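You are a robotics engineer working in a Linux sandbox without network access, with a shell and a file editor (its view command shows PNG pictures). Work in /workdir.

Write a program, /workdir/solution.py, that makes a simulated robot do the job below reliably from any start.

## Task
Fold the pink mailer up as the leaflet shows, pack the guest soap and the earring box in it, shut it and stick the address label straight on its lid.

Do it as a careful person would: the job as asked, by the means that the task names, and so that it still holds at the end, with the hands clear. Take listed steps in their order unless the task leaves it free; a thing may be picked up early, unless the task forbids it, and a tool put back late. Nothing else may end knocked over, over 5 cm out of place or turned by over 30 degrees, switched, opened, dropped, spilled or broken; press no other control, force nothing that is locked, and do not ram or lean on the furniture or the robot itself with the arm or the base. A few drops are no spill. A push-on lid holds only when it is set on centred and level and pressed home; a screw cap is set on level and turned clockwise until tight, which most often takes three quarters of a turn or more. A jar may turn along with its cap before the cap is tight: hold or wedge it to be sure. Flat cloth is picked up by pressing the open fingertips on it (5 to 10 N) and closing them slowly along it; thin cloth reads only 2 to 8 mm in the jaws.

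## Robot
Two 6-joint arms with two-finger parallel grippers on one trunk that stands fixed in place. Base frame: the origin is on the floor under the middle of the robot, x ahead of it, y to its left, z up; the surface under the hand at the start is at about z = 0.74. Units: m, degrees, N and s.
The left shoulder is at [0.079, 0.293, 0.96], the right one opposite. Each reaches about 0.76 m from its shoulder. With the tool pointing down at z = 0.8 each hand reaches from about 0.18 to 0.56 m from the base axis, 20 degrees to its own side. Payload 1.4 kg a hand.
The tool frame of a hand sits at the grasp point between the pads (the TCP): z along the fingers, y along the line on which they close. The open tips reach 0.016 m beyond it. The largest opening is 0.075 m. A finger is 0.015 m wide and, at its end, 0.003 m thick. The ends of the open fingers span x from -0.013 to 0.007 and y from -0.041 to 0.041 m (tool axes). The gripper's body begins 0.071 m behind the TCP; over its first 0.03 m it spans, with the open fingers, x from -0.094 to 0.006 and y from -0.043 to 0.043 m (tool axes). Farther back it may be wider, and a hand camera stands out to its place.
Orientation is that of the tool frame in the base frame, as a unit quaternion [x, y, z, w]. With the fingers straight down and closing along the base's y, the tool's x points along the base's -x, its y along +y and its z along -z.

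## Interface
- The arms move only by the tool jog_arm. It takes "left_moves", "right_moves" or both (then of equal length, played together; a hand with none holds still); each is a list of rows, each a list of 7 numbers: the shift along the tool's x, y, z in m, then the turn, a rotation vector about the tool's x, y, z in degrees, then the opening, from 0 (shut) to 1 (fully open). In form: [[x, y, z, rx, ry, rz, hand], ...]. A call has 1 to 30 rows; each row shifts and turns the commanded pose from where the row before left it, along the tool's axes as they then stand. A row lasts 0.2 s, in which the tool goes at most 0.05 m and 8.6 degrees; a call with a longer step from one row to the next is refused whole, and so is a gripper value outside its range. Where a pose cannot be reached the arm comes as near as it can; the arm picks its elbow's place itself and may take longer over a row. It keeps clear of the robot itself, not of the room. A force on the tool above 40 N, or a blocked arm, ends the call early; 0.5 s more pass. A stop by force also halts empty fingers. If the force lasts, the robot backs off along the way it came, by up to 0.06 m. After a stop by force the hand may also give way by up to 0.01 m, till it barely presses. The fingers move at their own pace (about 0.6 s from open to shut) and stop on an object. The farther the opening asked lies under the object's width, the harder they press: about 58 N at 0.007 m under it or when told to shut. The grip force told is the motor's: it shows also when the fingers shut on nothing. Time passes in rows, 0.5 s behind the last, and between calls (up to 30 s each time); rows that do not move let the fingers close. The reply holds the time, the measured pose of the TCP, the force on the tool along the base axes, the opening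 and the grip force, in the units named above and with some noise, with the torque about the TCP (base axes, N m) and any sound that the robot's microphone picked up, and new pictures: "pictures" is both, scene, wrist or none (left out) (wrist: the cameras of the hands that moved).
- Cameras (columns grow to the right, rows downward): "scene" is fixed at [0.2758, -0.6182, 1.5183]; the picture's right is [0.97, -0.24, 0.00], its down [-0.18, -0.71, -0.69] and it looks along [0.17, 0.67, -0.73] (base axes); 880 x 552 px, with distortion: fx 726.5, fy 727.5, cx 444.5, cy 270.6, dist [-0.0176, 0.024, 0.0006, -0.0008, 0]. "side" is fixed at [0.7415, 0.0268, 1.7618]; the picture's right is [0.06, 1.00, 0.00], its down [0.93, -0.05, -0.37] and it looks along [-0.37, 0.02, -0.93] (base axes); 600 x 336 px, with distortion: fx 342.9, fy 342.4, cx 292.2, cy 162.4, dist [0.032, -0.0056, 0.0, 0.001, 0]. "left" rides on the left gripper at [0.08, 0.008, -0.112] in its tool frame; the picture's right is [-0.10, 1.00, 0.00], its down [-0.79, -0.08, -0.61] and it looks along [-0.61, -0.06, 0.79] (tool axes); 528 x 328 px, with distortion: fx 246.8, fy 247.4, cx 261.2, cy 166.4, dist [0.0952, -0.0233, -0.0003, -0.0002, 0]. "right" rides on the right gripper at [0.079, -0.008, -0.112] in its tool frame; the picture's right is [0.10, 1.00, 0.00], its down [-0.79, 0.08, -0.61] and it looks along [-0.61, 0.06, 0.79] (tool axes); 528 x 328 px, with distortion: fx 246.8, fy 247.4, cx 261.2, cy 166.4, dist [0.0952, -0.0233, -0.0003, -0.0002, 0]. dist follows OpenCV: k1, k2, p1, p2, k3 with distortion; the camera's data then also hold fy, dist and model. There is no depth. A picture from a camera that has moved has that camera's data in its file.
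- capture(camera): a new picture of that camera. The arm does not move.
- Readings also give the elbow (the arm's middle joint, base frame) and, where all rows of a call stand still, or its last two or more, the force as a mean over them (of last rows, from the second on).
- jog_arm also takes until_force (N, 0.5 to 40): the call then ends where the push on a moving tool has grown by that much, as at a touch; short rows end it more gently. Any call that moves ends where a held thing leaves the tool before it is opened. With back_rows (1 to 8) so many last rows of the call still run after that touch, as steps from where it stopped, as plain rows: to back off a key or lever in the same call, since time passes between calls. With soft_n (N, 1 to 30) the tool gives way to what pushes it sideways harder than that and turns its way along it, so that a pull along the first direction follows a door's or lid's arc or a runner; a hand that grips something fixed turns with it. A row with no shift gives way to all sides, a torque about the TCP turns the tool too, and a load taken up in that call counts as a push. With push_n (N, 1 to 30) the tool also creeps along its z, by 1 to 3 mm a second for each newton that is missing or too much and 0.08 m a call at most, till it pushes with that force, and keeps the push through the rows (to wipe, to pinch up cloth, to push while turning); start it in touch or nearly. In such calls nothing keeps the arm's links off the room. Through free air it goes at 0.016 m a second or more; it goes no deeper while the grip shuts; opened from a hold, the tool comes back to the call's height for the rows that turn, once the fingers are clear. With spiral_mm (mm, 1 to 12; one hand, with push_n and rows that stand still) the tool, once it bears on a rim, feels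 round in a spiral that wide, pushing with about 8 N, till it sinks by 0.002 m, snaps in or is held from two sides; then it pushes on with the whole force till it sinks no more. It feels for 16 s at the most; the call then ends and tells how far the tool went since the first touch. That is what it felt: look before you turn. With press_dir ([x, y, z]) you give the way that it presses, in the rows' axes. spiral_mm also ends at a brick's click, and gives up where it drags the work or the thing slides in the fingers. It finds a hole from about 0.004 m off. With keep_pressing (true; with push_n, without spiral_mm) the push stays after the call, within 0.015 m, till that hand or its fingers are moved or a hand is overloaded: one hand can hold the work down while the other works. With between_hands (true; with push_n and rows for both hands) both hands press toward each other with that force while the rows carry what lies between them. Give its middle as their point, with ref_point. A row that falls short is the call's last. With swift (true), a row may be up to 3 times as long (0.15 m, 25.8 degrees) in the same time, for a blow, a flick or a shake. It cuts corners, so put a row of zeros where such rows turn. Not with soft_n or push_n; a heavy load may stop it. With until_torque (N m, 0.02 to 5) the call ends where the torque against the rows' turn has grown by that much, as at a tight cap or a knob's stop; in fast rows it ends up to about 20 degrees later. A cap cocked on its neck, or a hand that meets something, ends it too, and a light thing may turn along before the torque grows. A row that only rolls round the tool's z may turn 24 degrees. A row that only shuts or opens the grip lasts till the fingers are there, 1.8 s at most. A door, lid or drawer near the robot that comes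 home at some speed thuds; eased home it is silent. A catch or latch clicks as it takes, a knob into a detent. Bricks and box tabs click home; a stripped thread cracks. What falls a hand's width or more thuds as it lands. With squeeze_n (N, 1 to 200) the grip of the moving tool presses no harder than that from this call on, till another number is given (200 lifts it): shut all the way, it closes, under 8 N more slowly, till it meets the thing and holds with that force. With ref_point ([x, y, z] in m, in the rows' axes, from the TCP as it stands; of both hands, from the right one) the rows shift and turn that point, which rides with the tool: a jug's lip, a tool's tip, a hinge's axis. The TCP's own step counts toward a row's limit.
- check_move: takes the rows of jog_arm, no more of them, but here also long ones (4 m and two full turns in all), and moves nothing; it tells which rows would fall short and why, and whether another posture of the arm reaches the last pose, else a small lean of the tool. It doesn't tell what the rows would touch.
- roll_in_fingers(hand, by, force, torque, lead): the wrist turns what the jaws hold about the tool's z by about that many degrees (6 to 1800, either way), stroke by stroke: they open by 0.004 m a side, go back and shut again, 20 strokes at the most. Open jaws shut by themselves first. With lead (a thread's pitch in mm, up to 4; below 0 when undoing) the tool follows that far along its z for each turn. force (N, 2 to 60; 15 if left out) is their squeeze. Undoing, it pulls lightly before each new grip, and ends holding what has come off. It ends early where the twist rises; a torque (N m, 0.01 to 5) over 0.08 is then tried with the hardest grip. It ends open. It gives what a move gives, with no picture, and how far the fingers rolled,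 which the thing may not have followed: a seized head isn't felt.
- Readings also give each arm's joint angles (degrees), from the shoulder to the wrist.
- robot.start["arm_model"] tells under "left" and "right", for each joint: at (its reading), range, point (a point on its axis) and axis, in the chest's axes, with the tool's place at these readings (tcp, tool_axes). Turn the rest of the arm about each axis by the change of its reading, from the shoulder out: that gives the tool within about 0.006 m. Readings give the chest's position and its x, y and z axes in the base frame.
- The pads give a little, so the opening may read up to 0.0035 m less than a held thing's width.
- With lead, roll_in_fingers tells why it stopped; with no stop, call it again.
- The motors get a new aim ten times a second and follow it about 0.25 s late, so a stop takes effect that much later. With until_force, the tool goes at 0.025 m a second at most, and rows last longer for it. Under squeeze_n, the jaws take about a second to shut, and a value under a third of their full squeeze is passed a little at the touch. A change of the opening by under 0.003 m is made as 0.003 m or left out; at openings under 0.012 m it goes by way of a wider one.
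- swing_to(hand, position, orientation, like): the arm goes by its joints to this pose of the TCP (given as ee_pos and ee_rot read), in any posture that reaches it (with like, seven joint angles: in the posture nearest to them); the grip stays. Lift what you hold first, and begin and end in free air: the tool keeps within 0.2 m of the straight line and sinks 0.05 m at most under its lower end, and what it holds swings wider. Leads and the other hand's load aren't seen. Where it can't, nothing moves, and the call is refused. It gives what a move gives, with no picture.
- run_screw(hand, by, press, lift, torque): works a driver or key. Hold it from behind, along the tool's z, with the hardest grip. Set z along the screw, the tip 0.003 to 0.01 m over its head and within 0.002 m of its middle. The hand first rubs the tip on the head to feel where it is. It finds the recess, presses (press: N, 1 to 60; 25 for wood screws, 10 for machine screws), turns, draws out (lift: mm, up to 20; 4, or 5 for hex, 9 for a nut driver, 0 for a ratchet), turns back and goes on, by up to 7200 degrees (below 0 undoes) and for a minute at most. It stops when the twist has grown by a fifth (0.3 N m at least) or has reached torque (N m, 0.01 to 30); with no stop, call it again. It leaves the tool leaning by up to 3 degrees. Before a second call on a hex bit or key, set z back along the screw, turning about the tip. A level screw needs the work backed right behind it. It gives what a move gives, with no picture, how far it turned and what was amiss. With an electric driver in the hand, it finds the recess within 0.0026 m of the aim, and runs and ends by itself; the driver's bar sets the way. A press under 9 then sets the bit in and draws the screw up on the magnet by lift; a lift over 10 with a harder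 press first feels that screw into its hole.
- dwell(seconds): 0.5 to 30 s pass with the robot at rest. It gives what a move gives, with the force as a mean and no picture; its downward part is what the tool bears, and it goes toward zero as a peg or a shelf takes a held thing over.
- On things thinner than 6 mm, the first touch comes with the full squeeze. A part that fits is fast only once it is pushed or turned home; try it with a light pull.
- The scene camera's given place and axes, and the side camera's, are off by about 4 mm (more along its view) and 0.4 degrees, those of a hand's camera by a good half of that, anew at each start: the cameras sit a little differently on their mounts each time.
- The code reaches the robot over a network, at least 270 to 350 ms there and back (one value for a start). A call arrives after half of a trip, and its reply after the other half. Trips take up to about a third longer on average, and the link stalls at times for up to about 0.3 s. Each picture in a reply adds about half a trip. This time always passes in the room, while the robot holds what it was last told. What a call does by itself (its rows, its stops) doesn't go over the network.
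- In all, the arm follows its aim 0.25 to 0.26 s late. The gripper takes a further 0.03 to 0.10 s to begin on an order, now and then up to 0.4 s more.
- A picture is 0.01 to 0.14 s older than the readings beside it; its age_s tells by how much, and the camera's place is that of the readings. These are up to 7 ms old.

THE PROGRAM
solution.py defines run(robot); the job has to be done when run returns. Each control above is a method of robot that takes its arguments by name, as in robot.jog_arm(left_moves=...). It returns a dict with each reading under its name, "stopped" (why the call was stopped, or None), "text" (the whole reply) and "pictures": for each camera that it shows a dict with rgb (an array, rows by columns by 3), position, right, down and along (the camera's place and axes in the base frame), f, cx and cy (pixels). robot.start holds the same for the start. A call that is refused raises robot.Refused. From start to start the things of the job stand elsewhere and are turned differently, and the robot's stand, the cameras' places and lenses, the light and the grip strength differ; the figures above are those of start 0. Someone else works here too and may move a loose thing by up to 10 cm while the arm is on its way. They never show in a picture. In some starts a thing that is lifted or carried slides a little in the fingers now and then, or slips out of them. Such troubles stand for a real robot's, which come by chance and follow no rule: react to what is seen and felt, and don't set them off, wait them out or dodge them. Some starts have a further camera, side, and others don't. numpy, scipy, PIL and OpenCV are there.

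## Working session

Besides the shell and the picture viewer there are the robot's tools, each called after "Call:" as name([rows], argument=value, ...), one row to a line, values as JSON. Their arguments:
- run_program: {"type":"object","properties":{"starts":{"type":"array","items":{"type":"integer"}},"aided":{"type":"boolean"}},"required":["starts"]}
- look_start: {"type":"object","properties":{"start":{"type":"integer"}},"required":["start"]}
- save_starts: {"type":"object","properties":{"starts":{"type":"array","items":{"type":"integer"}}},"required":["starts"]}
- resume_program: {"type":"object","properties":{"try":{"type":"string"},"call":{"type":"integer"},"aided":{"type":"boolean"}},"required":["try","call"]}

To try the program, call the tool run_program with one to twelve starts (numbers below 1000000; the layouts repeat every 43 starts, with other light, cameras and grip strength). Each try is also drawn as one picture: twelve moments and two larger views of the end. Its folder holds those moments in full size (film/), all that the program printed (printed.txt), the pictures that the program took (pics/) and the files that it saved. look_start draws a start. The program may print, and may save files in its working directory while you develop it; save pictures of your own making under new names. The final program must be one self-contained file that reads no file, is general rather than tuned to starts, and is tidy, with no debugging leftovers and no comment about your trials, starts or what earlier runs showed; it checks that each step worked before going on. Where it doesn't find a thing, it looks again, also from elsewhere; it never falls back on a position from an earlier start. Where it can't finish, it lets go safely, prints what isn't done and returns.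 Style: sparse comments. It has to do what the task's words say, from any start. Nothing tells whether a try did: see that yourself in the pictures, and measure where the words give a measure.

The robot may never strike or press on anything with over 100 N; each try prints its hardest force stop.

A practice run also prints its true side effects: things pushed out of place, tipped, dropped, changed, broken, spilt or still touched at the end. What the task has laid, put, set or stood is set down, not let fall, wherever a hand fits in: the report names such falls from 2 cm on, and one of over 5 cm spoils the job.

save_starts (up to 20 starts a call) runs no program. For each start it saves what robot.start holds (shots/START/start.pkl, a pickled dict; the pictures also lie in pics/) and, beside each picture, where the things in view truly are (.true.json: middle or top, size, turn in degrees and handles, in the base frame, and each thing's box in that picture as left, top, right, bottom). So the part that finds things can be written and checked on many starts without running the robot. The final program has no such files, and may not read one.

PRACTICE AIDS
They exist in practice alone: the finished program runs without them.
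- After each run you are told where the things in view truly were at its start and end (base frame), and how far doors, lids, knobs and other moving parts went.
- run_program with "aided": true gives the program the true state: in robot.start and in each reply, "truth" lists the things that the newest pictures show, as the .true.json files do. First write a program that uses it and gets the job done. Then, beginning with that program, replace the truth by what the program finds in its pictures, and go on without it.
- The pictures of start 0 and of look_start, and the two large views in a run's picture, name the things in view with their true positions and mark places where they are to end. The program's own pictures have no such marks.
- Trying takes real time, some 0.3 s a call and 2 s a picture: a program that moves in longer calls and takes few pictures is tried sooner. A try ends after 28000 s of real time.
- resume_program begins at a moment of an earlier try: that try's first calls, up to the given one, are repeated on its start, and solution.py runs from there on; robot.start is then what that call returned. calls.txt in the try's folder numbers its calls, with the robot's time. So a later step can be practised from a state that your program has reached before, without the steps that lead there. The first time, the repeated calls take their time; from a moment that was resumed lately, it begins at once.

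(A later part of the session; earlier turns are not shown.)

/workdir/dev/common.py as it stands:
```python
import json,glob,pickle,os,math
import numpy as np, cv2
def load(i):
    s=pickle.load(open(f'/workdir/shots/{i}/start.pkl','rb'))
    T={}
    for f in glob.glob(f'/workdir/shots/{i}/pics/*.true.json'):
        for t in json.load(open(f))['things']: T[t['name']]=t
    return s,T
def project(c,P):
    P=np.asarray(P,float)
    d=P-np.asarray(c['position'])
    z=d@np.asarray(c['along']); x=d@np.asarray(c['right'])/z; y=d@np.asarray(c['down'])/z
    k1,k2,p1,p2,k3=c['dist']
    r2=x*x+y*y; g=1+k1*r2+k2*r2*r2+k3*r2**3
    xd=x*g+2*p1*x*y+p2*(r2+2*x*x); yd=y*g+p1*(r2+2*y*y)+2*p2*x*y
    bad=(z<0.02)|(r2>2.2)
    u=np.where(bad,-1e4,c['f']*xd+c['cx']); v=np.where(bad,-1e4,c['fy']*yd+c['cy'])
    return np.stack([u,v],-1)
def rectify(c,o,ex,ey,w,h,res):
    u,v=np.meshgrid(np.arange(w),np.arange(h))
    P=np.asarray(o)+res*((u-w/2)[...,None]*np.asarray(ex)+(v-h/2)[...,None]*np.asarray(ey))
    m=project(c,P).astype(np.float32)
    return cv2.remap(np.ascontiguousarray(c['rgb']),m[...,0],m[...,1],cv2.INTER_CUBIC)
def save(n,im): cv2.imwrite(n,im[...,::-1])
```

```bash
cd /workdir; cat dev/first.py; cat dev/harness.py; cat dev/evload.py
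```

```text
"aided top level for experiments"
from job import *
from harness import *
fake=lambda j:isinstance(j.robot.rb,Fake)
SETS={'fold_back_ear':lambda h:{h+' back ear':90},'crease_back':lambda h:{'back':20},'fold_front':lambda h:{'front':88,'back':8},'fold_front_ear':lambda h:{h+' front ear':90},
      'crease_side':lambda h:{h+' wall':35},'roll_side':lambda h:{h+' wall':90,h+' top':85,h+' inner':95},'raise_back':lambda h:{'back':87},'fold_tuck':lambda:{'tuck':100},'fold_wings':lambda:{'left wing':90,'right wing':90},'shut_lid':lambda h:{'lid':90},'trim_front':lambda h:{'front':90}}
class Dev(Aided):
    HOLD=property(lambda j:2*(startno()%2))
    def note(j,e):
        j.robot.say('TROUBLE',str(e)[:110],[f'{x.name}:{x.lineno}' for x in traceback.extract_tb(e.__traceback__)][1:5]); return e
    def locate(j):
        if not fake(j):
            pics=j.reply.get('pictures') or {}
            for c in (*HANDS,'scene'):
                if c not in pics: r=j.robot.capture(camera=c)
            t=truth_of(r)[0]
            if t is not None: j.M=j.bias@flat_pose(1000*t['centre'][0],1000*t['centre'][1],t['yaw'])
            elif true_M(j) is not None: j.M=j.bias@true_M(j)
        j.angles={**{n:0 for n in PANELS},**j.robot.A}
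    def truth(j,n):
        t=j.robot.O.get(n) or common.load(startno()%43)[1][n]
        return j.bias@flat_pose(1000*t['centre'][0],1000*t['centre'][1],t['yaw']+90*(n=='guest soap'))
    def spot(j,n):
        if fake(j): return
        T=j.truth(n); j.things[n]=min((T@pose(R=rot(Z*a)) for a in range(0,360,90 if n=='earring box' else 180)),key=lambda P:abs(yaw_of(inv(j.things[n])@P)))
    def spot_label(j):
        if fake(j): return
        rim=panel_rim(rectangle(45,33),3); rim[:,0,2]=0; v=j.look('right'); v.pink=v.log.min(2); v.dark=-9
        T,_,good=v.fit(inv(v.T)@j.feeder@pose((0,0,75.3)),rim,(22,12,6,3,3),[15]*3+[2]*3); P=v.T@T
        M=pose(P[:3,3]-Z*75,rot(Z*yaw_of(P))); j.robot.say('   label fit',offset(inv(j.feeder)@M),good.mean()); j.feeder=M
    def survey(j):
        if fake(j):
            j.look=lambda h:View(j.robot.start['pictures']['scene'])
        super().survey(); j.__dict__.pop('look',None)
        j.things={n:j.truth(n) for n in THINGS}; j.feeder=j.truth('address label'); j.robot.say('   leaflet',at(j.leaflet,(0,0,0))[:2],round(yaw_of(j.leaflet)))
def faked(cls):
    "in dry runs the ops are taken to work"
    for n,f in SETS.items():
        if f is None: continue
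        def wrap_(n=n,f=f,old=getattr(cls,n)):
            def g(j,*a):
                if n=='fold_front': j.robot.A['front']=0
                r=old(j,*a); j.robot.A.update(f(*a)); j.locate(); return r
            g.__name__=n; return g
        setattr(cls,n,wrap_())
    oc=cls.carry
    def carry(j,st,pin,cr,R,keys):
        if cr.length==60.5: j.robot.A['front']=keys[-1][0]
        return oc(j,st,pin,cr,R,keys)
    cls.carry=carry; cls.clicked=lambda j:True; cls.check_hold=lambda *a:0; cls.trim_back=lambda *a:0; cls.chase=lambda *a:0
    Stroke.rebase=lambda s,t=0:s; Stroke.stay=lambda s:0; Stroke.touched=lambda s,h:0; Stroke.reached=lambda s:s.p
    op=cls.put
    def put(j,n,st,h): j.width=lambda h:THINGS[n][0]; op(j,n,st,h); del j.width
    cls.put=put
    orb=cls.raise_back
    def rb(j,h): j.robot.A['back']=88; return orb(j,h)
    cls.raise_back=rb
def attempt(j,f,*a,**k):
    try: f(*a,**k); ok=True
    except Trouble as e: j.note(e); ok=False
    for _ in range(2):
        try: j.clear(); break
        except Trouble as e: j.robot.say('TROUBLE clear',e)
    return ok
def label(j):
    take,lay,M=j.label_plan(); j.robot.say('   plan',take[:,2]*10,take[:,0]*10,M[:2,3],round(yaw_of(M)))
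    attempt(j,j.until,lambda:not j.astray(M,20,7),j.bring_box,M)
    j.take_label(take); j.lay_label(lay); j.clear(); j.smooth_label()
def script(j,frm=0):
    if fake(j) and not hasattr(type(j),'isfaked'): faked(type(j)); type(j).isfaked=1
    say=lambda t:j.robot.say('##',t,j.M[:2,3],round(yaw_of(j.M)))
    if frm<=0:
        j.find_blank(); j.calibrate(); j.lock(); j.locate(); j.survey(); j.clear(); j.arrange(); say(f'arranged for {j.work[:2,3]} {yaw_of(j.work):.0f}')
    if frm<=1:
        try: j.make_creases()
        except Trouble as e:
            j.note(e)
            if j.angles['front']<75: return
            j.robot.A['front']=j.angles['front']=90; j.make_creases()
        say('creased')
    if frm<=2: attempt(j,j.build_walls); say('walls')
    if min(j.angles['left wall'],j.angles['right wall'])<80: return
    if frm<=3:
        for n in THINGS:
            inside=lambda:(abs((inv(j.M)@j.things[n])[:2,3])<(70,35)).all()
            def pack(): 
                try: j.pack(n)
                finally: j.robot.capture(camera='scene'); j.spot(n)
            attempt(j,j.until,inside,pack,tries=2)
        say('packed')
    if frm<=4:
        attempt(j,j.until,j.bent('tuck',75),j.fold_tuck,tries=3); attempt(j,j.until,lambda:min(j.angles[n] for n in('left wing','right wing'))>80,j.fold_wings,tries=1); say('flaps')
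    if frm<=5 and min(j.angles[n] for n in('tuck','left wing','right wing'))>60: attempt(j,j.until,j.bent('lid',87),j.close_lid,tries=3); say('shut')
    if j.angles['lid']>75: attempt(j,label,j); say('labelled')
"dev only: logging proxy, offline stand-in, clearance model"
import sys,os,time,pickle,glob,traceback; sys.path.insert(0,'/workdir/dev')
from core import *
import common
np.set_printoptions(suppress=True,precision=1,linewidth=220)
AB={'front wall':'front','back wall':'back','lid':'lid','tuck flap':'tuck'}
for h in HANDS:
    for a,b in (('front ear','front ear'),('back ear','back ear'),('lid wing','wing'),('outer wall','wall'),('wall top','top'),('inner wall','inner')): AB[f'{h} {a}']=f'{h} {b}'
short=lambda n:(''.join(w[0] for w in n.split()).upper()+('g' if 'wing' in n else '')) if ' ' in n else n[0].upper()
def startno():
    m=re.search(r'start(\d+)',os.getcwd()); return int(m.group(1)) if m else 20
def truth_of(r):
    A={};M=None;O={}
    for t in r.get('truth') or []:
        n=t['name']
        if n=='pink mailer': M=t
        elif n.startswith('pink mailer ') and 'now' in t: A[AB.get(n[12:],n[12:])]=t['now']
        else: O[n]=t
    return M,A,O
def capsules(arm,q,gap):
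    T,P,ax=arm.chain(q); C=[]; g=gap/2
    t=lambda *p:at(T,p)
    for s in (1,-1):
        C+=[('tip',t(-1,s*(g+2),12),t(-8,s*(g+4),-12),4),('finger',t(-8,s*(g+5),-15),t(-15,s*(g+10),-62),13),('finger',t(-18,s*(g+4),-15),t(-62,s*(g+8),-66),10)]
        C+=[('body',t(-16,s*24,-93),t(-72,s*24,-93),24)]
    C+=[('cam',t(80,0,-112),t(88,0,-124),20),('stalk',t(0,0,-125),t(80,0,-122),8),('motor',t(-43,0,-115),P[5],33),('j5',P[5],P[4],36),('j4',P[4],P[3],38),('fore',P[3],P[2],36),('upper',P[2],P[1],40)]
    return C
def segd(a,b,c,d):
    s=np.linspace(0,1,12)[:,None]; P=a+(b-a)*s; e=d-c; u=np.clip((P-c)@e/(e@e+1e-9),0,1); return np.linalg.norm(P-c-u[:,None]*e,axis=1).min()
def clearance(arms,q,gap):
    L,R=[capsules(arms[h],q[h],gap[h]) for h in HANDS]
    A,B=[np.array([[c[1],c[2]] for c in C]) for C in (L,R)]; ra,rb=[np.array([c[3] for c in C]) for C in (L,R)]
    P=A[:,None,:1]+(A[:,None,1:]-A[:,None,:1])*np.linspace(0,1,12)[:,None]; c=B[None,:,:1]; e=B[None,:,1:]-c
    u=np.clip(((P-c)*e).sum(-1,keepdims=True)/((e*e).sum(-1,keepdims=True)+1e-9),0,1); D=np.linalg.norm(P-c-u*e,axis=-1).min(-1)-ra[:,None]-rb
    lk=np.array([c[0] in('j4','j5','fore','motor') for c in L]); D=D-10*(lk[:,None]&lk)
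    i,k=np.unravel_index(D.argmin(),D.shape); best=(round(D[i,k]),L[i][0],R[k][0])
    for h in HANDS: best=min(best,(round(arms[h].room(q[h]))+25,h,'BASE'))
    return best
class Proxy:
    def __init__(s,robot,n0=0):
        s.rb=robot; s.start=robot.start; s.Refused=robot.Refused; s.n=n0; s.log=[]; s.f=open('log.txt','w'); s.job=None; s.t0=time.time(); s.M=None; s.A={}; s.O=truth_of(robot.start)[2]; s.seen={}; s.last=robot.start; s.states={}
        s.log.append(dict(robot.start,n=n0,tag='start',M=None))
    def say(s,*a): print(*a,file=s.f,flush=True)
    def __getattr__(s,name):
        def call(**k):
            s.snap()
            r=getattr(s.rb,name)(**k); s.n+=1; s.note(name,r,k); return r
        return call
    def snap(s):
        j=s.job
        if j is not None:
            try: s.states[s.n]=pickle.dumps({k:v for k,v in j.__dict__.items() if k not in('robot','reply')})
            except Exception as e: pass
    def note(s,name,r,k):
        st=[f for f in traceback.extract_stack() if not f.filename.endswith('harness.py') and f.name not in('play','move','<module>','run','<lambda>','view','_run_code','_run_module_code','run_path','_run_module_as_main')]
        tag=f'{st[-1].name}:{st[-1].lineno}' if st else ''
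        if 'left_ee_pos' in r: s.last=r
        M,A,O=truth_of(r); s.A.update(A); j=s.job; out=[f"{s.n} {s.last['clock']:.0f}s {tag}"]; Mj=getattr(j,'M',None)
        if j is not None and Mj is not None and name!='capture':
            keep=j.reply; j.reply=s.last
            for h in HANDS:
                if h+'_moves' in k or name!='jog_arm':
                    out.append(f"{h[0]}{at(inv(Mj)@j.tool(h),TIP)} F{np.round(Mj[:3,:3].T@np.array(s.last[h+'_contact_force'])).astype(int)} w{j.width(h):.1f}")
            j.reply=keep
        if M is not None and Mj is not None:
            d=inv(Mj)@flat_pose(1000*M['centre'][0],1000*M['centre'][1],M['yaw']); out.append(f"M({d[0,3]:.0f},{d[1,3]:.0f},{yaw_of(d):.0f}"+(f",t{M['tilt']})" if M['tilt'] else ')'))
        s.O.update(O)
        for n,t in O.items():
            if n in('guest soap','earring box','address label','label feeder') and Mj is not None:
                d=inv(Mj)@getattr(j,'bias',np.eye(4))@pose(1000*np.array(t['centre']),rot(Z*t['yaw'])); w=f"{n.split()[-1]}({d[0,3]:.0f},{d[1,3]:.0f},{d[2,3]:.0f},{yaw_of(d):.0f},t{t['tilt']})"
                key=(tuple(np.round(t['centre'],3)),round(t['yaw']),t['tilt'])
                if s.seen.setdefault(n,key)!=key: out.append(w); s.seen[n]=key
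        out.append(' '.join(f"{short(n)}={v:.0f}" for n,v in sorted(A.items())))
        if r.get('stopped'): out.append('STOP '+r['stopped'][11:75])
        for key,v in r.items():
            if 'reach' in key or 'heard' in key or 'sound' in key or 'hits' in key or 'microphone' in key: out.append(f'!! {key[:22]}: {str(v)[:150]}')
        s.say(*out); s.log.append(dict({**s.last,'pictures':{}},**r,n=s.n,tag=tag,M=Mj,wall=time.time()-s.t0,kw=k,A=dict(s.A)))
    def close(s):
        s.snap(); s.say('wall',round(time.time()-s.t0)); pickle.dump(s.log,open('log.pkl','wb')); pickle.dump(s.states,open('states.pkl','wb'))
def runjob(robot,cls,script,resume=None):
    p=Proxy(robot,resume[1] if resume else 0)
    if resume:
        j=cls.__new__(cls); j.__dict__.update(pickle.loads(pickle.load(open(f'/workdir/runs/{resume[0]}/states.pkl','rb'))[resume[1]])); j.robot=p; j.reply=robot.start
        if 'left_ee_pos' not in j.reply: j.reply=p.last=[e for e in pickle.load(open(f'/workdir/runs/{resume[0]}/log.pkl','rb')) if e['n']==resume[1]][0]
    else: j=cls(p)
    p.job=j
    if isinstance(robot,Fake): robot.proxy=p
    if isinstance(robot,Fake): cls.sight=lambda *a,**k:None
    try: script(j)
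    except Exception:
        p.say(traceback.format_exc()[-900:])
        if isinstance(robot,Fake): traceback.print_exc()
    p.close()
class Fake:
    "arms follow the rows exactly; reports reach and arm-arm clearance"
    class Refused(Exception): pass
    worst=(999,); warn=24
    def __init__(s,start,resume=None):
        st,T=common.load(start%43); s.start=dict(st); s.pics=st['pictures']; rig=Rig(s); s.arms=rig.arms; s.T=dict(rig.aim); s.n=0
        if resume:
            s.start=dict([e for e in pickle.load(open(f'/workdir/runs/{resume[0]}/log.pkl','rb')) if e['n']==resume[1]][0]); s.n=resume[1]
            S=pickle.loads(pickle.load(open(f'/workdir/runs/{resume[0]}/states.pkl','rb'))[resume[1]]); s.T=dict(S['aim']); s.arms=S['arms']
        s.r={k:v for k,v in s.start.items() if k.startswith(HANDS) and 'reach' not in k}; s.r.update(clock=0,pictures={},stopped=None); s.trace=[]
    def jog_arm(s,**k):
        r=dict(s.r); s.n+=1; n=max(len(k.get(h+'_moves',[])) for h in HANDS); q={h:np.array(r[h+'_joint angles'])[Arm.JOINTS] for h in HANDS}; worst=(999,); assert 0<n<=30
        for i in range(n):
            for h in HANDS:
                if h+'_moves' not in k: continue
                row=np.array(k[h+'_moves'][i]); assert np.linalg.norm(row[:3])<=0.05 and (np.linalg.norm(row[3:6])<=8.6),row
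                s.T[h]=s.T[h]@nudge(row[:6]*[1000,1000,1000,1,1,1]); r[h+'_width']=row[6]*0.075
                try: q[h]=s.arms[h].joints_for(s.T[h],q[h],-0.3) if not s.arms[h].error.any() else s.arms[h].solve(s.T[h],q[h])
                except Unreachable: print('SHORT',s.n,i,h,q[h])
            gap={h:r[h+'_width']*1000 for h in HANDS}; worst=min(worst,clearance(s.arms,q,gap)+(i,)); s.trace.append((s.n,dict(q),gap))
        s.worst=min(s.worst,worst)
        if worst[0]<s.warn: print("call",getattr(getattr(s,"proxy",None),"n",s.n-1)+1,'clearance',worst)
        for h in HANDS: r[h+'_joint angles']=np.insert(q[h],2,0); r[h+'_ee_pos']=s.T[h][:3,3]/1000; r[h+'_ee_rot']=Rotation.from_matrix(s.T[h][:3,:3]).as_quat()
        r['clock']+=0.2*n+0.9; s.r=r; return r
    def capture(s,camera): return {'pictures':{camera:s.pics.get(camera,s.pics['scene'])}}
    def dwell(s,seconds): return s.r
    def swing_to(s,**k): return s.r
def true_M(j):
    M,_,_=truth_of(j.reply)
    return None if M is None else flat_pose(1000*M['centre'][0],1000*M['centre'][1],M['yaw'])
class Aided:
    "locate() from the truth, shifted as the calibration saw it"
    def lock(j):
        T=true_M(j); j.bias=np.eye(4) if T is None else j.M@inv(T)
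    def locate(j,*a,**k):
        if true_M(j) is not None: j.M=j.bias@true_M(j)
        j.angles={**{n:0 for n in PANELS},**j.robot.A}
    def lifted(j,name):
        A=j.robot.A; return sum(A.get(n,0) for n in ([name] if 'inner' not in name else [name[:-5]+x for x in('inner','top','wall')]))>12
import sys,pickle,glob; sys.path.insert(0,'/workdir/dev')
from first import *
from scipy.optimize import least_squares
FULL={v:'pink mailer '+k for k,v in AB.items()}
def true_state(T,A):
    t=T['pink mailer']; c=1000*np.array(t['centre']); A={n:A.get(n,0.) for n in PANELS}
    rock=t['tilt'] if t['tilt']>2 and c[2]>743.5 else 0; A['base']=rock; A['back']-=rock
    M=flat_pose(c[0],c[1],t['yaw'])@pose((0,-51.5*(1-cos(rock)),0)); return M,A
def load(run):
    for e in pickle.load(open(f'/tmp/ev_{run}.pkl','rb')):
        j=Job.__new__(Job); j.__dict__.update(pickle.loads(e['state'])); j.reply=e['reply']
        M,A=true_state(e['T'],e['A']); e['M']=j.bias@M; e['A']=A; e['j']=j
        yield e
RUNS=sorted(f[8:-4] for f in glob.glob('/tmp/ev_*.pkl'))
def rays_of(v,step=1):
    u=np.stack(np.meshgrid(np.arange(0,v.rgb.shape[1],step),np.arange(0,v.rgb.shape[0],step)),-1).astype(np.float32)
    p=cv2.undistortPoints(((u-v.centre)/v.focal).reshape(-1,1,2),np.eye(3),np.array(v.dist))[:,0]; return np.c_[p,np.ones(len(p))],u.shape[:2]
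```

```bash
cd /workdir; sed -n 1,520p dev/job.py
```

```text
from core import *

FEEDER, LID = 75.0, 64.0
PACK_LEAN = 32
# Width between the jaws, length, and place (X) in the mailer.
THINGS = {"guest soap": (45, 70, -33), "earring box": (50, 50, 31)}


def dotted(*corners):
    return panel_rim(list(corners), 15, 0)[:, 0]


# Places on the flat blank for the fingertips that slide it.
PADS = [vec(s * x, y, CARD) for s in (-1, 1) for x, y in ((190, 0), (113, -78), (108, 165), (50, -82), (45, 238), (113, 78))]
LABEL_PLACE = pose(20 * X)
BOX_RIM = dotted(*rectangle(95, 53))

# For each part of the work: where the blank or a low part of a hand comes, the least x that leaves
# the hands room before the robot's base, and the mailer's turn.
CREASING = np.r_[OUTLINE[::3, 0], dotted((135, -120), (280, -110), (297, -20), (285, 40), (205, 115), (135, 128))], 345, 0
ROLLING = dotted((135, -160), (262, -160), (262, -15), (245, 25), (222, 54), (135, 54)), 390, 0
CLOSING = dotted((93, -52), (240, 30), (235, 70), (200, 88), (93, 88)), 395, -5


def flat_rim(angles):
    T = panel_poses(angles)
    return OUTLINE[[T[name][2, 2] > 0.9999 for name in OWNER]]


class Stroke:
    """Rows for one hand, laid out in the mailer's frame as the path of one fingertip."""

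    def __init__(self, rig, hand, R, side=(0, 0, 0), gap=0.0, frame=None):
        self.rig, self.hand, self.frame = rig, hand, frame
        self.finger = np.sign(np.round(R[:, 1] @ side, 3))
        self.p, self.R, self.gap, self.force = None, R, gap, np.zeros(3)
        self.path, self.gaps, self.forces = [], [], []
        self.floor, self.moment = 0.0, np.zeros(3)

    @property
    def M(self):
        return self.rig.M if self.frame is None else self.frame

    def tip(self, R, gap):
        return vec(np.clip(-1 - 30 * R[2, 0], -5, 4.5), self.finger * gap / 2, 16)

    def pose(self, p, R, gap):
        return placed(self.M, p + self.floor * Z, R, self.tip(R, gap))

    def add(self, rows):
        self.path += rows
        self.gaps += [self.gap] * len(rows)
        self.forces += [self.force] * len(rows)
        return self

    def arrive(self, p, height=90, step=25.0):
        gap, self.gap, self.p = self.gap, self.rig.gap[self.hand], np.asarray(p, float)
        self.add(self.rig.rise(self.hand, TABLE + height, step))
        self.gap = gap
        start = self.path[-1] if self.path else None
        return self.add(self.rig.cross(self.hand, self.pose(p, self.R, gap), TABLE + height, step, start))

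    def to(self, p=None, R=None, gap=None, force=(0, 0, 0), step=12.0, rows=1, moment=(0, 0, 0)):
        p = self.p if p is None else np.asarray(p, float)
        R, gap = self.R if R is None else R, self.gap if gap is None else gap
        p0, R0, gap0, force0, moment0, turn = self.p, self.R, self.gap, self.force, self.moment, rotvec(R @ self.R.T)
        sizes = np.linalg.norm(p - p0) / step, np.linalg.norm(turn) / 7, abs(gap - gap0) / 20, rows
        arm = self.rig.arms[self.hand]
        bend = arm.joints_for(self.pose(p, R, gap)) - arm.joints_for(self.pose(p0, R0, gap0))
        count = int(np.ceil(max(*sizes, abs(bend[:4]).max() / max(4, step / 3)) - 1e-6))
        for s in np.arange(1, count + 1) / count:
            self.p, self.R = p0 + s * (p - p0), rot(s * turn) @ R0
            self.gap, self.force = gap0 + s * (gap - gap0), force0 + s * (force - force0)
            self.moment, axes = moment0 + s * (moment - moment0), self.M[:3, :3]
            T = self.rig.command(self.hand, self.pose(self.p, self.R, self.gap),
                                 axes @ self.force, self.tip(self.R, self.gap), axes @ self.moment)
            self.add(self.rig.line(self.hand, [T], 45, 8.4, self.path[-1] if self.path else None))
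        return self

    def reached(self):
        return at(inv(self.M) @ self.rig.tool(self.hand), self.tip(self.R, self.gap)) - self.floor * Z

    def touched(self, height):
        """Takes heights from here on from the surface that the fingertip presses on."""
        error = self.reached()[2] - height
        self.floor, self.p = self.floor + error, self.p - error * Z

    def stay(self):
        """Goes on from where the fingertip now is."""
        self.p = self.reached() * (1, 1, 0) + self.p * Z

    def rebase(self, turned=False):
        self.R = self.M[:3, :3].T @ self.rig.tool(self.hand)[:3, :3] if turned else self.R
        self.p = self.reached()
        return self

    def by(self, d, **how):
        return self.to(self.p + d, **how)

    def wait(self, rows):
        return self.to(force=self.force, rows=rows, moment=self.moment)


class Crease:
    """A crease of the flat blank, and the upright plane in which its flap is folded."""

    def __init__(self, origin, inward, length):
        self.origin, self.inward, self.length = vec(*origin, 0), inward, length

    def point(self, u, z):
        return self.origin + u * self.inward + z * Z

    def along(self, angle):
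        return Z * sin(angle) - self.inward * cos(angle)

    def arc(self, angle, radius):
        return self.origin + Z * CARD / 2 + radius * self.along(angle)

    def tilted(self, R, tilt):
        return rot(np.cross(self.inward, Z) * tilt) @ R


def upright(body, lean):
    return facing(leaning((body, lean)), body)


def label_tab(R):
    """Where on the label's free edge a hand with these axes pinches it: at the corner toward its own bulk."""
    return vec(-32 * np.sign(R[0, 2] + 0.8 * R[0, 0]), -22, 0) + 3 * unit(R[:, 2] * (1, 1, 0))


def label_way(R, height):
    """The fingertips at the label's edge, drawn back from it, and lifted clear."""
    p, back = label_tab(R) + (height - 10 * R[2, 2]) * Z, -unit(R[:, 2] * (1, 1, 0))
    return p, p + 32 * back, p + 45 * back + 40 * Z, p + 45 * Z


class Job(Rig):
    def __init__(self, robot):
        super().__init__(robot)
        self.calibration = Calibration(self.arms)
        self.angles = {}
        self.M = None

    def find_blank(self):
        view = self.view("scene")
        grid = table_grid((430, 0), 400, 8, CARD)
        _, M = match_blank(view, grid, range(0, 360, 6))
        T, _, _ = view.fit(inv(view.T) @ M, OUTLINE, (12, 7, 4, 3), [30] * 3 + [2] * 3)
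        M = view.T @ T
        ray = M[:3, 3] - view.T[:3, 3]
        self.M = flat_pose(*(M[:3, 3] + ray * (TABLE - M[2, 3]) / ray[2] / 2)[:2], yaw_of(M))
        self.calibration.new_place(self.M, (7, 7, 0.6))

    def sight(self, hand, rough=False):
        """Adds a hand's picture of the flat parts of the blank to the calibration."""
        view = self.view(hand)
        given = view.T
        if self.width(hand) > OPEN - 1:
            self.calibration.add_fingers(hand, view, self.reading(hand))
        view.T, M, rim = self.camera(hand, view), self.M, flat_rim(self.angles)
        if rough:
            grid = table_grid(M[:2, 3], 330, 5, CARD)
            _, M = match_blank(view, grid, yaw_of(M) + np.arange(-12, 13, 3))
        reaches = (22, 14, 8, 5, 3, 3) if rough else (12, 7, 4, 3)
        T, info, good = view.fit(inv(view.T) @ M, rim, reaches, [25] * 3 + [5] * 3)
        if good.sum() > 40:
            self.calibration.add(hand, self.joints(hand), given, T, info)

    def calibrate(self):
        centre = flat_pose(np.clip(self.M[0, 3], 380, 500), np.clip(self.M[1, 3], -70, 70), -90)
        for k, (p, lean, body) in enumerate((
                ((170, -40, 170), [], (-0.8, 0.6)),
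                ((175, 40, 110), [(-X, 15)], (-1, -0.4)),
                ((120, -110, 110), [(-X, 30)], (0, 1)),
                ((175, -20, 100), [(Y, 30)], (-1, 0.1)))):
            paths = {}
            for h, s in SIDE.items():
                flip = vec(s, 1, 1)
                R = facing(leaning(*lean) * flip, vec(*body, 0) * flip)
                paths[h] = self.cross(h, self.eased(h, placed(centre, p * flip, R)), TABLE + 100)
            self.play(paths, rest=1, pictures="wrist")
            for h in HANDS:
                self.sight(h, rough=k == 0)
            self.M = self.calibration.solve()

    def locate(self):
        pass

    def run(self, *strokes, **options):
        paths = {s.hand: s.path for s in strokes}
        gaps = {s.hand: [self.gap[s.hand]] + s.gaps for s in strokes}
        for s in strokes:
            s.path, s.gaps, s.forces = [], [], []
        return self.play(paths, gaps, **options)

    def here(self, hand):
        """A stroke that begins where the hand is."""
        T = inv(self.M) @ self.tool(hand)
        stroke = Stroke(self, hand, T[:3, :3], gap=self.gap[hand])
        stroke.p = stroke.reached()
        return stroke

    def pin(self, hand, p, force=9, height=100, lean=25, tilt=8, heading=0, above=14, down=True):
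        """Shut fingers, leaning away from the other hand, that press on the card."""
        inward = -SIDE[hand] * X
        R = facing(leaning((inward, lean), (Y, tilt)), inward * cos(heading) + Y * sin(heading))
        p = vec(*p, CARD)[:3]
        high = pose(Z * above) @ placed(self.M, p, R)
        R = self.M[:3, :3].T @ self.eased(hand, high)[:3, :3]
        stroke = Stroke(self, hand, R).arrive(p + (above - CARD) * Z, height)
        return stroke.to(p, step=6).to(force=-Z * force, rows=2) if down else stroke

    def aside(self, hand, height=120):
        s, square = SIDE[hand], inv(self.M) @ flat_pose(*self.M[:2, 3], -90)
        T = self.eased(hand, placed(self.M @ square, (s * 210, -40, 140), upright(unit((-s, 1, 0)), 10)))
        return Stroke(self, hand, self.M[:3, :3].T @ T[:3, :3], gap=OPEN).arrive(at(square, (s * 210, -40, 140)), height)

    def clear(self):
        holding = {hand: self.width(hand) + 22 for hand in HANDS if self.gap[hand] < self.width(hand) - 1.5}
        if holding:
            self.play({}, holding, rest=2)
        strokes = [self.aside(hand) for hand in HANDS]
        self.run(*(stroke.wait(1) for stroke in strokes), pictures="wrist")
        for hand in HANDS:
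            drift = offset(inv(self.aim[hand]) @ self.reading(hand))
            if np.linalg.norm(drift[:3]) > 9 or np.linalg.norm(drift[3:]) > 3:
                self.aim[hand] = self.reading(hand)
                self.adrift.add(hand)
        self.settle()
        self.locate()

    def stance(self, hand, crease, body, lean, *keys):
        """Tool axes for work on a crease: leaning along it no more than it takes to reach the keys (u, z, tilt)."""
        for lean in range(lean, 40, 3):
            R = upright(body, lean)
            if self.reaches(hand, *(placed(self.M, crease.point(u, z), crease.tilted(R, tilt)) for u, z, tilt in keys)):
                return R
        raise Unreachable("a flap is out of reach")

    def catch(self, hand, crease, R, pin, push=6):
        """Sets one fingertip on the table and lets it slide up against a flat flap's cut edge."""
        length = crease.length
        stroke = Stroke(self, hand, crease.tilted(R, 4), -crease.inward, OPEN)
        stroke.arrive(crease.point(-length - 6, 10), 70).to(crease.point(-length - 6, -2), force=-7 * Z, step=5)
        self.run(stroke.wait(1))
        stroke.touched(0)
        stroke.to(crease.point(-length, 0), force=push * crease.inward - 7 * Z, rows=2)
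        stroke.to(force=push * crease.inward - Z, rows=5)
        self.brace(pin, stroke)
        return stroke

    def brace(self, pin, stroke, share=0.6):
        """Lets the pinning hand lean against the stroke's push, row by row."""
        for force in stroke.forces[len(pin.path):]:
            pin.to(force=pin.force * Z - share * force * (1, 1, 0), rows=1, step=200)

    def chase(self, stroke, pin, most, within=6):
        """Pushes harder while the fingertip, measured from the pinning one, lags behind its goal."""
        for _ in range(3):
            lag = (stroke.p - stroke.reached() - pin.p + pin.reached()) * (1, 1, 0)
            force = stroke.force + 0.25 * lag
            if np.linalg.norm(lag) < within or np.linalg.norm(stroke.force[:2]) > most - 0.5:
                return
            force[:2] *= min(1, most / np.linalg.norm(force[:2]))
            self.brace(pin, stroke.to(force=force, rows=2).wait(1), 0.8)
            self.run(stroke, pin)

    def carry(self, stroke, pin, crease, R, keys):
        """Takes a flap through the keys: angle, radius less its length, tilt, opening, thrust along it, push across it."""
        for angle, short, tilt, gap, thrust, push in keys:
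            force = push * crease.along(angle + 90) - thrust * crease.along(angle)
            stroke.to(crease.arc(angle, crease.length - short) - Z, crease.tilted(R, tilt), gap, force, step=18)
        self.brace(pin, stroke)

    def let_up(self, stroke, pin, crease, start=155):
        for angle in range(start, 60, -20):
            stroke.to(crease.arc(angle, crease.length - 8), step=20)
        stroke.to(crease.arc(70, crease.length + 25), step=20)
        self.brace(pin, stroke)
        self.run(stroke, pin, pictures="wrist")

    def fold_back_ear(self, hand, thrust=10):
        s = SIDE[hand]
        crease = Crease((s * 90, 76), -s * X, 49)
        R = self.stance(hand, crease, Y, 3, (30, 50, 0), (60, 5, 20))
        pin = self.pin(OTHER[hand], (-s * 46, 82), 20, lean=30)
        self.run(pin, self.aside(hand), pictures="wrist")
        self.locate()
        pin.stay()
        if self.angles.get(hand + " back ear", 0) < 12:
            stroke = self.catch(hand, crease, R, pin)
            self.carry(stroke, pin, crease, R, [(angle, 0, 4, OPEN, share * thrust, 1)
                                                for angle, share in ((8, 0.8), (20, 1), (35, 1), (50, 0.8))])
            self.carry(stroke, pin, crease, R, ((68, 0, 6, 55, 5, 2), (88, 4, 12, 35, 3, 2)))
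        else:
            stroke = Stroke(self, hand, crease.tilted(R, 20), -crease.inward, 35).arrive(crease.point(-58, 4), 70)
            self.carry(stroke, pin, crease, R, [(angle, short, 20, 35, 0, 1) for angle, short in ((4, 4), (20, 7), (45, 10), (68, 10), (88, 10))])
        self.run(stroke, pin, pictures="wrist")
        self.carry(stroke, pin, crease, R, [(angle, 10, 20, 25, 0, push) for angle, push in ((108, 2), (130, 3), (150, 3), (171, 7))])
        self.run(stroke, pin, pictures="wrist")
        self.let_up(stroke, pin, crease)

    def crease_back(self, hand):
        """Bends the back wall up once, so that the base rocks off the table when that wall is pressed down."""
        stroke, lean = self.take_back_ear(hand, 0, (34, 31), 0)
        self.haul(stroke, self.work)
        turn = 62 - lean
        self.turn_back(stroke, turn)
        self.run(stroke, pictures="wrist")
        self.turn_back(stroke, -0.55 * turn, 3)
        self.run(stroke.to(gap=36).wait(1).by(vec(0, -15, 55), step=25), pictures="wrist")

    def scoop(self, hand, crease, R, u, z, tilt=29):
        """Slides one open finger down past a raised edge at (u, z) and in under it."""
        slope = sin(tilt) / cos(tilt)
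        stroke = Stroke(self, hand, crease.tilted(R, tilt), -crease.inward, OPEN)
        stroke.arrive(crease.point(u - 12 - 10 * slope, z + 10), 125)
        stroke.to(crease.point(u - 9 + (z - 8) * slope, 8), step=15)
        return stroke.to(crease.point(u + 3 + (z - 8) * slope, 8))

    def fold_front(self, hand):
        """Gets a finger under the front wall while the base is rocked up, then folds the wall right over."""
        s = SIDE[hand]
        crease, R = Crease((s * 40, -51.5), Y, 60.5), upright(-s * X, 26)
        on_base = lambda: self.pin(OTHER[hand], (-s * 30, 21), 22, 50, lean=33, tilt=-4, heading=35, above=26)
        raised = self.angles["front"] > 25
        pin = on_base() if raised else self.pin(OTHER[hand], (-s * 25, 84), 12, lean=32, tilt=-4, heading=30, above=28)
        self.run(pin, self.aside(hand), pictures="wrist")
        self.locate()
        pin.stay()
        _, y, z = at(self.rocked(not raised) @ self.in_panel("front"), (0, -112, 0))
        stroke = self.scoop(hand, crease, R, y + 51.5, min(z, 60))
        self.run(stroke, pictures="wrist")
        if not raised:
            pin = on_base()
            self.run(pin, pictures="wrist")
            self.locate()
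            pin.stay()
        self.carry(stroke, pin, crease, R, (
            (34, 16, 28, OPEN, 0, 4), (56, 14, 28, 65, 0, 5), (76, 14, 24, 50, 0, 6),
            (94, 13, 21, 38, 0, 6), (112, 13, 21, 30, 0, 6)))
        self.run(stroke, pin)
        self.chase(stroke, pin, 10)
        self.locate()
        if self.angles["front"] < 70:
            raise Trouble("the front wall did not come up")
        pin.stay()
        self.carry(stroke, pin, crease, R, [(angle, 10, 21, 25, 0, push) for angle, push in ((134, 7), (148, 10), (158, 18))])
        self.run(stroke.wait(1), pin.to(force=-19 * Z, rows=2), pictures="wrist")
        self.run(stroke.to(crease.arc(164, 52), force=-21 * Z, rows=3).wait(2), pictures="wrist")
        self.reply = self.robot.dwell(seconds=7)
        self.let_up(stroke, pin, crease, 135)

    def rocked(self, pinned=True):
        """The base's pose while the back wall is pinned flat."""
        return about(vec(0, 51.5, CARD / 2), -X * self.angles["back"] * pinned)

    def crease_side(self, hand):
        """Gets a finger under the end of a side flap while the base is rocked up, and bends the flap up."""
        s = SIDE[hand]
        self.run(self.pin(OTHER[hand], (-s * 30, 84), 14, 110, lean=18, tilt=-3, heading=10, above=30), self.aside(hand), pictures="wrist")
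        self.locate()
        base, flap = self.rocked(), Crease((s * 93.3, -30), -s * X, 128)
        _, y, z = at(base, flap.origin)
        crease = Crease((s * 93.3, y), -s * X, 128)
        R = self.stance(hand, crease, Y, 3, (-130, 8, 29))
        stroke = self.scoop(hand, crease, R, -128, z + 128 * sin(self.angles[hand + " wall"]))
        for angle, radius in ((2, 112), (14, 110), (28, 110), (42, 110), (55, 110), (67, 110), (78, 110)):
            stroke.to(at(base, flap.arc(angle, radius)), force=1.5 * flap.along(angle + 90), step=22)
        self.run(stroke, pictures="wrist")
        self.run(stroke.to(at(base, flap.arc(56, 116)), step=25).to(at(base, flap.arc(46, 160)), step=22), pictures="wrist")

    def fold_front_ear(self, hand):
        s = SIDE[hand]
        if self.angles[OTHER[hand] + " front ear"] > 45:
            pin = self.pin(OTHER[hand], (-s * 48, 20), 17, lean=27, above=22)
        else:
            # The fingers' taper keeps the wall from leaning in, where its ear would catch on the side flap.
            pin = self.pin(OTHER[hand], (-s * 55, -12), 0, lean=32, tilt=0, above=22, down=False)
            pin.to((-s * 55, -34, 12), step=8).to((-s * 55, -34, CARD)).to(force=-17 * Z, rows=2)
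        self.run(pin, self.aside(hand), pictures="wrist")
        self.locate()
        lean = max(0.0, 58 * cos(self.angles.get("front", 88)))
        key = lambda x, y, z, tilt, gap: ((s * x, y, z), rot(X * tilt) @ upright(-s * X, 28), gap)
        way = [key(120, -97 - lean, 17, 12, 0), key(128, -78, 16, 14, 0), key(134, -56, 16, 18, 0), key(130, -36, 17, 18, 0),
               key(118, -22, 22, 14, 42 + lean), key(97, -16, 26, 6, 42 + lean / 2), key(75, -22, 28, 0, 35),
               key(62, -34, 28, 0, 22)]
        stroke = Stroke(self, hand, way[0][1], Y).arrive(way[0][0])
        for k in way[1:]:
            stroke.to(*k)
        self.run(stroke.to(*key(58, -48, 28, 0, 4)).wait(1), pictures="wrist")
        for p, R, gap in way[:3:-1]:
            stroke.to(p, R, gap + 3, step=18)
        self.run(stroke.by(Z * 65, step=30), pictures="wrist")

    def take_back_ear(self, hand, angle, spot, lean):
        """Pinches a back ear at a spot (along the wall, off the wall) while the back wall stands at that angle."""
        p = at(panel_poses({"back": angle})["back"], (SIDE[hand] * 88.5, 51.5 + spot[0], spot[1]))
        while lean < 20 and not self.reaches(hand, *(placed(M, p + 40 * Z, upright(Y, lean)) for M in (self.M, self.work))):
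            lean += 2
        stroke = Stroke(self, hand, upright(Y, lean), gap=36).arrive(p, 115)
        self.run(stroke.to(gap=0).wait(1), squeeze_n=200, pictures="wrist")
        return stroke, lean

    def astray(self, goal, shift, turn):
        d = inv(self.M) @ goal
        return np.linalg.norm(d[:2, 3]) > shift or abs(yaw_of(d)) > turn

    def haul(self, stroke, goal, force=2):
        """Slides the mailer to the goal by what the stroke's fingers hold."""
        for _ in range(2):
            if self.astray(goal, 10, 3):
                T, p, R = inv(self.M) @ goal, stroke.p, stroke.R
                self.run(stroke.to(at(T, p), T[:3, :3] @ R, force=-force * Z, step=14).wait(1), pictures="wrist")
                self.M, stroke.p, stroke.R = goal, p, R
                self.locate()
                stroke.rebase(True)

    def square(self):
        hand = "right" if self.angles["right back ear"] > 70 else "left"
        stroke, _ = self.take_back_ear(hand, self.angles["back"], (34, 31), 0)
        self.haul(stroke, self.work)
        self.run(stroke.to(gap=36).wait(1).by(vec(0, -10, 55), step=25))

    def turn_back(self, stroke, by, steps=10, force=3):
        T = about(vec(0, 51.5, CARD / 2), X * by / steps)
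        for _ in range(steps):
            stroke.to(at(T, stroke.p), T[:3, :3] @ stroke.R, force=-force * Z)

    def trim_back(self, stroke):
        """Leaves the lid leaning back a little, so that its wings stay clear of the side flaps."""
        for _ in range(4):
            lack = 87 - self.angles["back"] - max(self.angles["lid"], 0) / 2
            if abs(lack) < 1.7:
                return
            self.turn_back(stroke, np.clip(1.2 * lack, -8, 15), 2, 14)
            self.run(stroke.wait(1), pictures="wrist")
            self.locate()

    def raise_back(self, hand):
        """Turns the back wall up by its ears, hand over hand; this hand ends holding it down."""
        first, lean = self.take_back_ear(OTHER[hand], 0, (34, 31), 0)
        self.haul(first, self.work)
        angle = 56 - lean
        self.turn_back(first, angle)
        self.run(first, pictures="wrist")
        self.locate()
        second, _ = self.take_back_ear(hand, angle, (38, 27), 4)
        self.run(first.to(gap=36).wait(1).by(vec(0, -12, 50), step=25), pictures="wrist")
        self.turn_back(second, 91 - angle)
        self.run(second.to(force=-14 * Z, rows=2), self.aside(OTHER[hand]), pictures="wrist")
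        self.locate()
        if self.angles["back"] < 84:
            self.turn_back(second, min(20, 93 - self.angles["back"]))
            self.run(second.to(force=-16 * Z, rows=2), pictures="wrist")
            self.locate()
        self.haul(second.rebase(), self.place_for(*ROLLING), 3)
        self.run(second.rebase().to(force=-16 * Z, rows=2).wait(1), pictures="wrist")
        self.locate()
        return second

    def trim_front(self, hand):
        """Nudges the front wall upright, so that its ears leave room for the side walls' tops."""
        s = SIDE[hand]
        for force in (1.5, 3, 5):
            stroke = Stroke(self, hand, rot(X * 24) @ upright(-s * X, 25)).arrive((s * 40, -78, 46), 80)
            self.run(stroke.to((s * 40, -53, 46), force=force * Y, step=7).wait(2), pictures="wrist")
            self.run(stroke.to((s * 40, -80, 52), step=10).by(vec(s * 40, 0, 50), step=25), pictures="wrist")
            self.locate()
            if self.angles["front"] > 86:
                return

    def roll_side(self, hand):
        """Scoops a side flap up and turns its inner wall over the ears, down into the box."""
        s = SIDE[hand]
        crease, R = Crease((s * 93.3, 18), -s * X, 61), upright(Y, 48)
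        low, self.clicks = max(self.angles[hand + " wall"] - 9, 4), 0
        stroke = Stroke(self, hand, crease.tilted(R, 42), crease.inward).arrive(crease.arc(low, 146), 125)
        self.run(stroke.to(crease.arc(low, 112)), pictures="wrist")
        for angle, radius, gap in ((25, 110, 0), (40, 110, 0), (54, 108, 10), (68, 103, 30), (82, 98, 50), (94, 95, 62)):
            if angle > low:
                stroke.to(crease.arc(angle, radius), gap=gap, step=16)
        self.run(stroke.to(crease.point(24, 92), gap=70).to(crease.point(40, 78), crease.tilted(R, 40), 70), pictures="wrist")
        for u, z, tilt, gap in ((50, 57, 24, 63), (49, 36, 10, 56), (40, 25, 2, 46), (29, 22, 0, 35)):
            stroke.to(crease.point(u, z), crease.tilted(R, tilt), gap)
        self.run(stroke, pictures="wrist", squeeze_n=200)
        self.run(stroke.to(crease.point(21, 21) - 4 * Y, upright(Y, 44), 25, rows=2).wait(1), pictures="wrist")
        stroke.p, stroke.finger = stroke.p + s * X * stroke.gap / 2, 0
        return stroke

    def shut_on_side(self, stroke, squeeze, force=4):
        stroke.gap = 0
        stroke.to(stroke.p * (0, 1, 1) + SIDE[stroke.hand] * 90 * X).wait(2)
        self.run(stroke.to(force=-force * Z, rows=2).wait(2), squeeze_n=squeeze, pictures="wrist")
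        return self.clicked()

    def clicked(self):
        return self.clicks > 0

    def stroke_side(self, stroke, squeeze, roll):
        """Strokes down with a light pinch, which draws the inner wall along till its tab clicks home."""
        s = SIDE[stroke.hand]
        self.run(stroke.to(rows=2).wait(2), squeeze_n=squeeze)
        R = rot(-s * roll * Y) @ stroke.R
        for force in (1.1 * squeeze, 1.1 * squeeze + 5):
            stroke.by(-5 * Z, R=R, force=-force * Z, moment=-s * Y * 0.04 * squeeze * (roll > 0), rows=4)
            self.run(stroke.wait(1), pictures="wrist")
        stroke.rebase(True).R = rot(s * roll * Y) @ stroke.R
        self.run(stroke.to(force=-10 * Z, rows=2).wait(2), squeeze_n=200, pictures="wrist")
        return self.clicked()

    def open_on_side(self, stroke, height):
        stroke.to(rows=1).to(gap=21).wait(2).to((SIDE[stroke.hand] * 87, 14, height), upright(Y, 44), step=8)
        self.run(stroke.wait(1), pictures="wrist")

    def lock_side(self, stroke):
        """Pinches the two walls of a side together, in several ways, till the tab clicks into its slot."""
        if self.shut_on_side(stroke, 200, 10) or self.stroke_side(stroke, 10, 0):
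            return True
```

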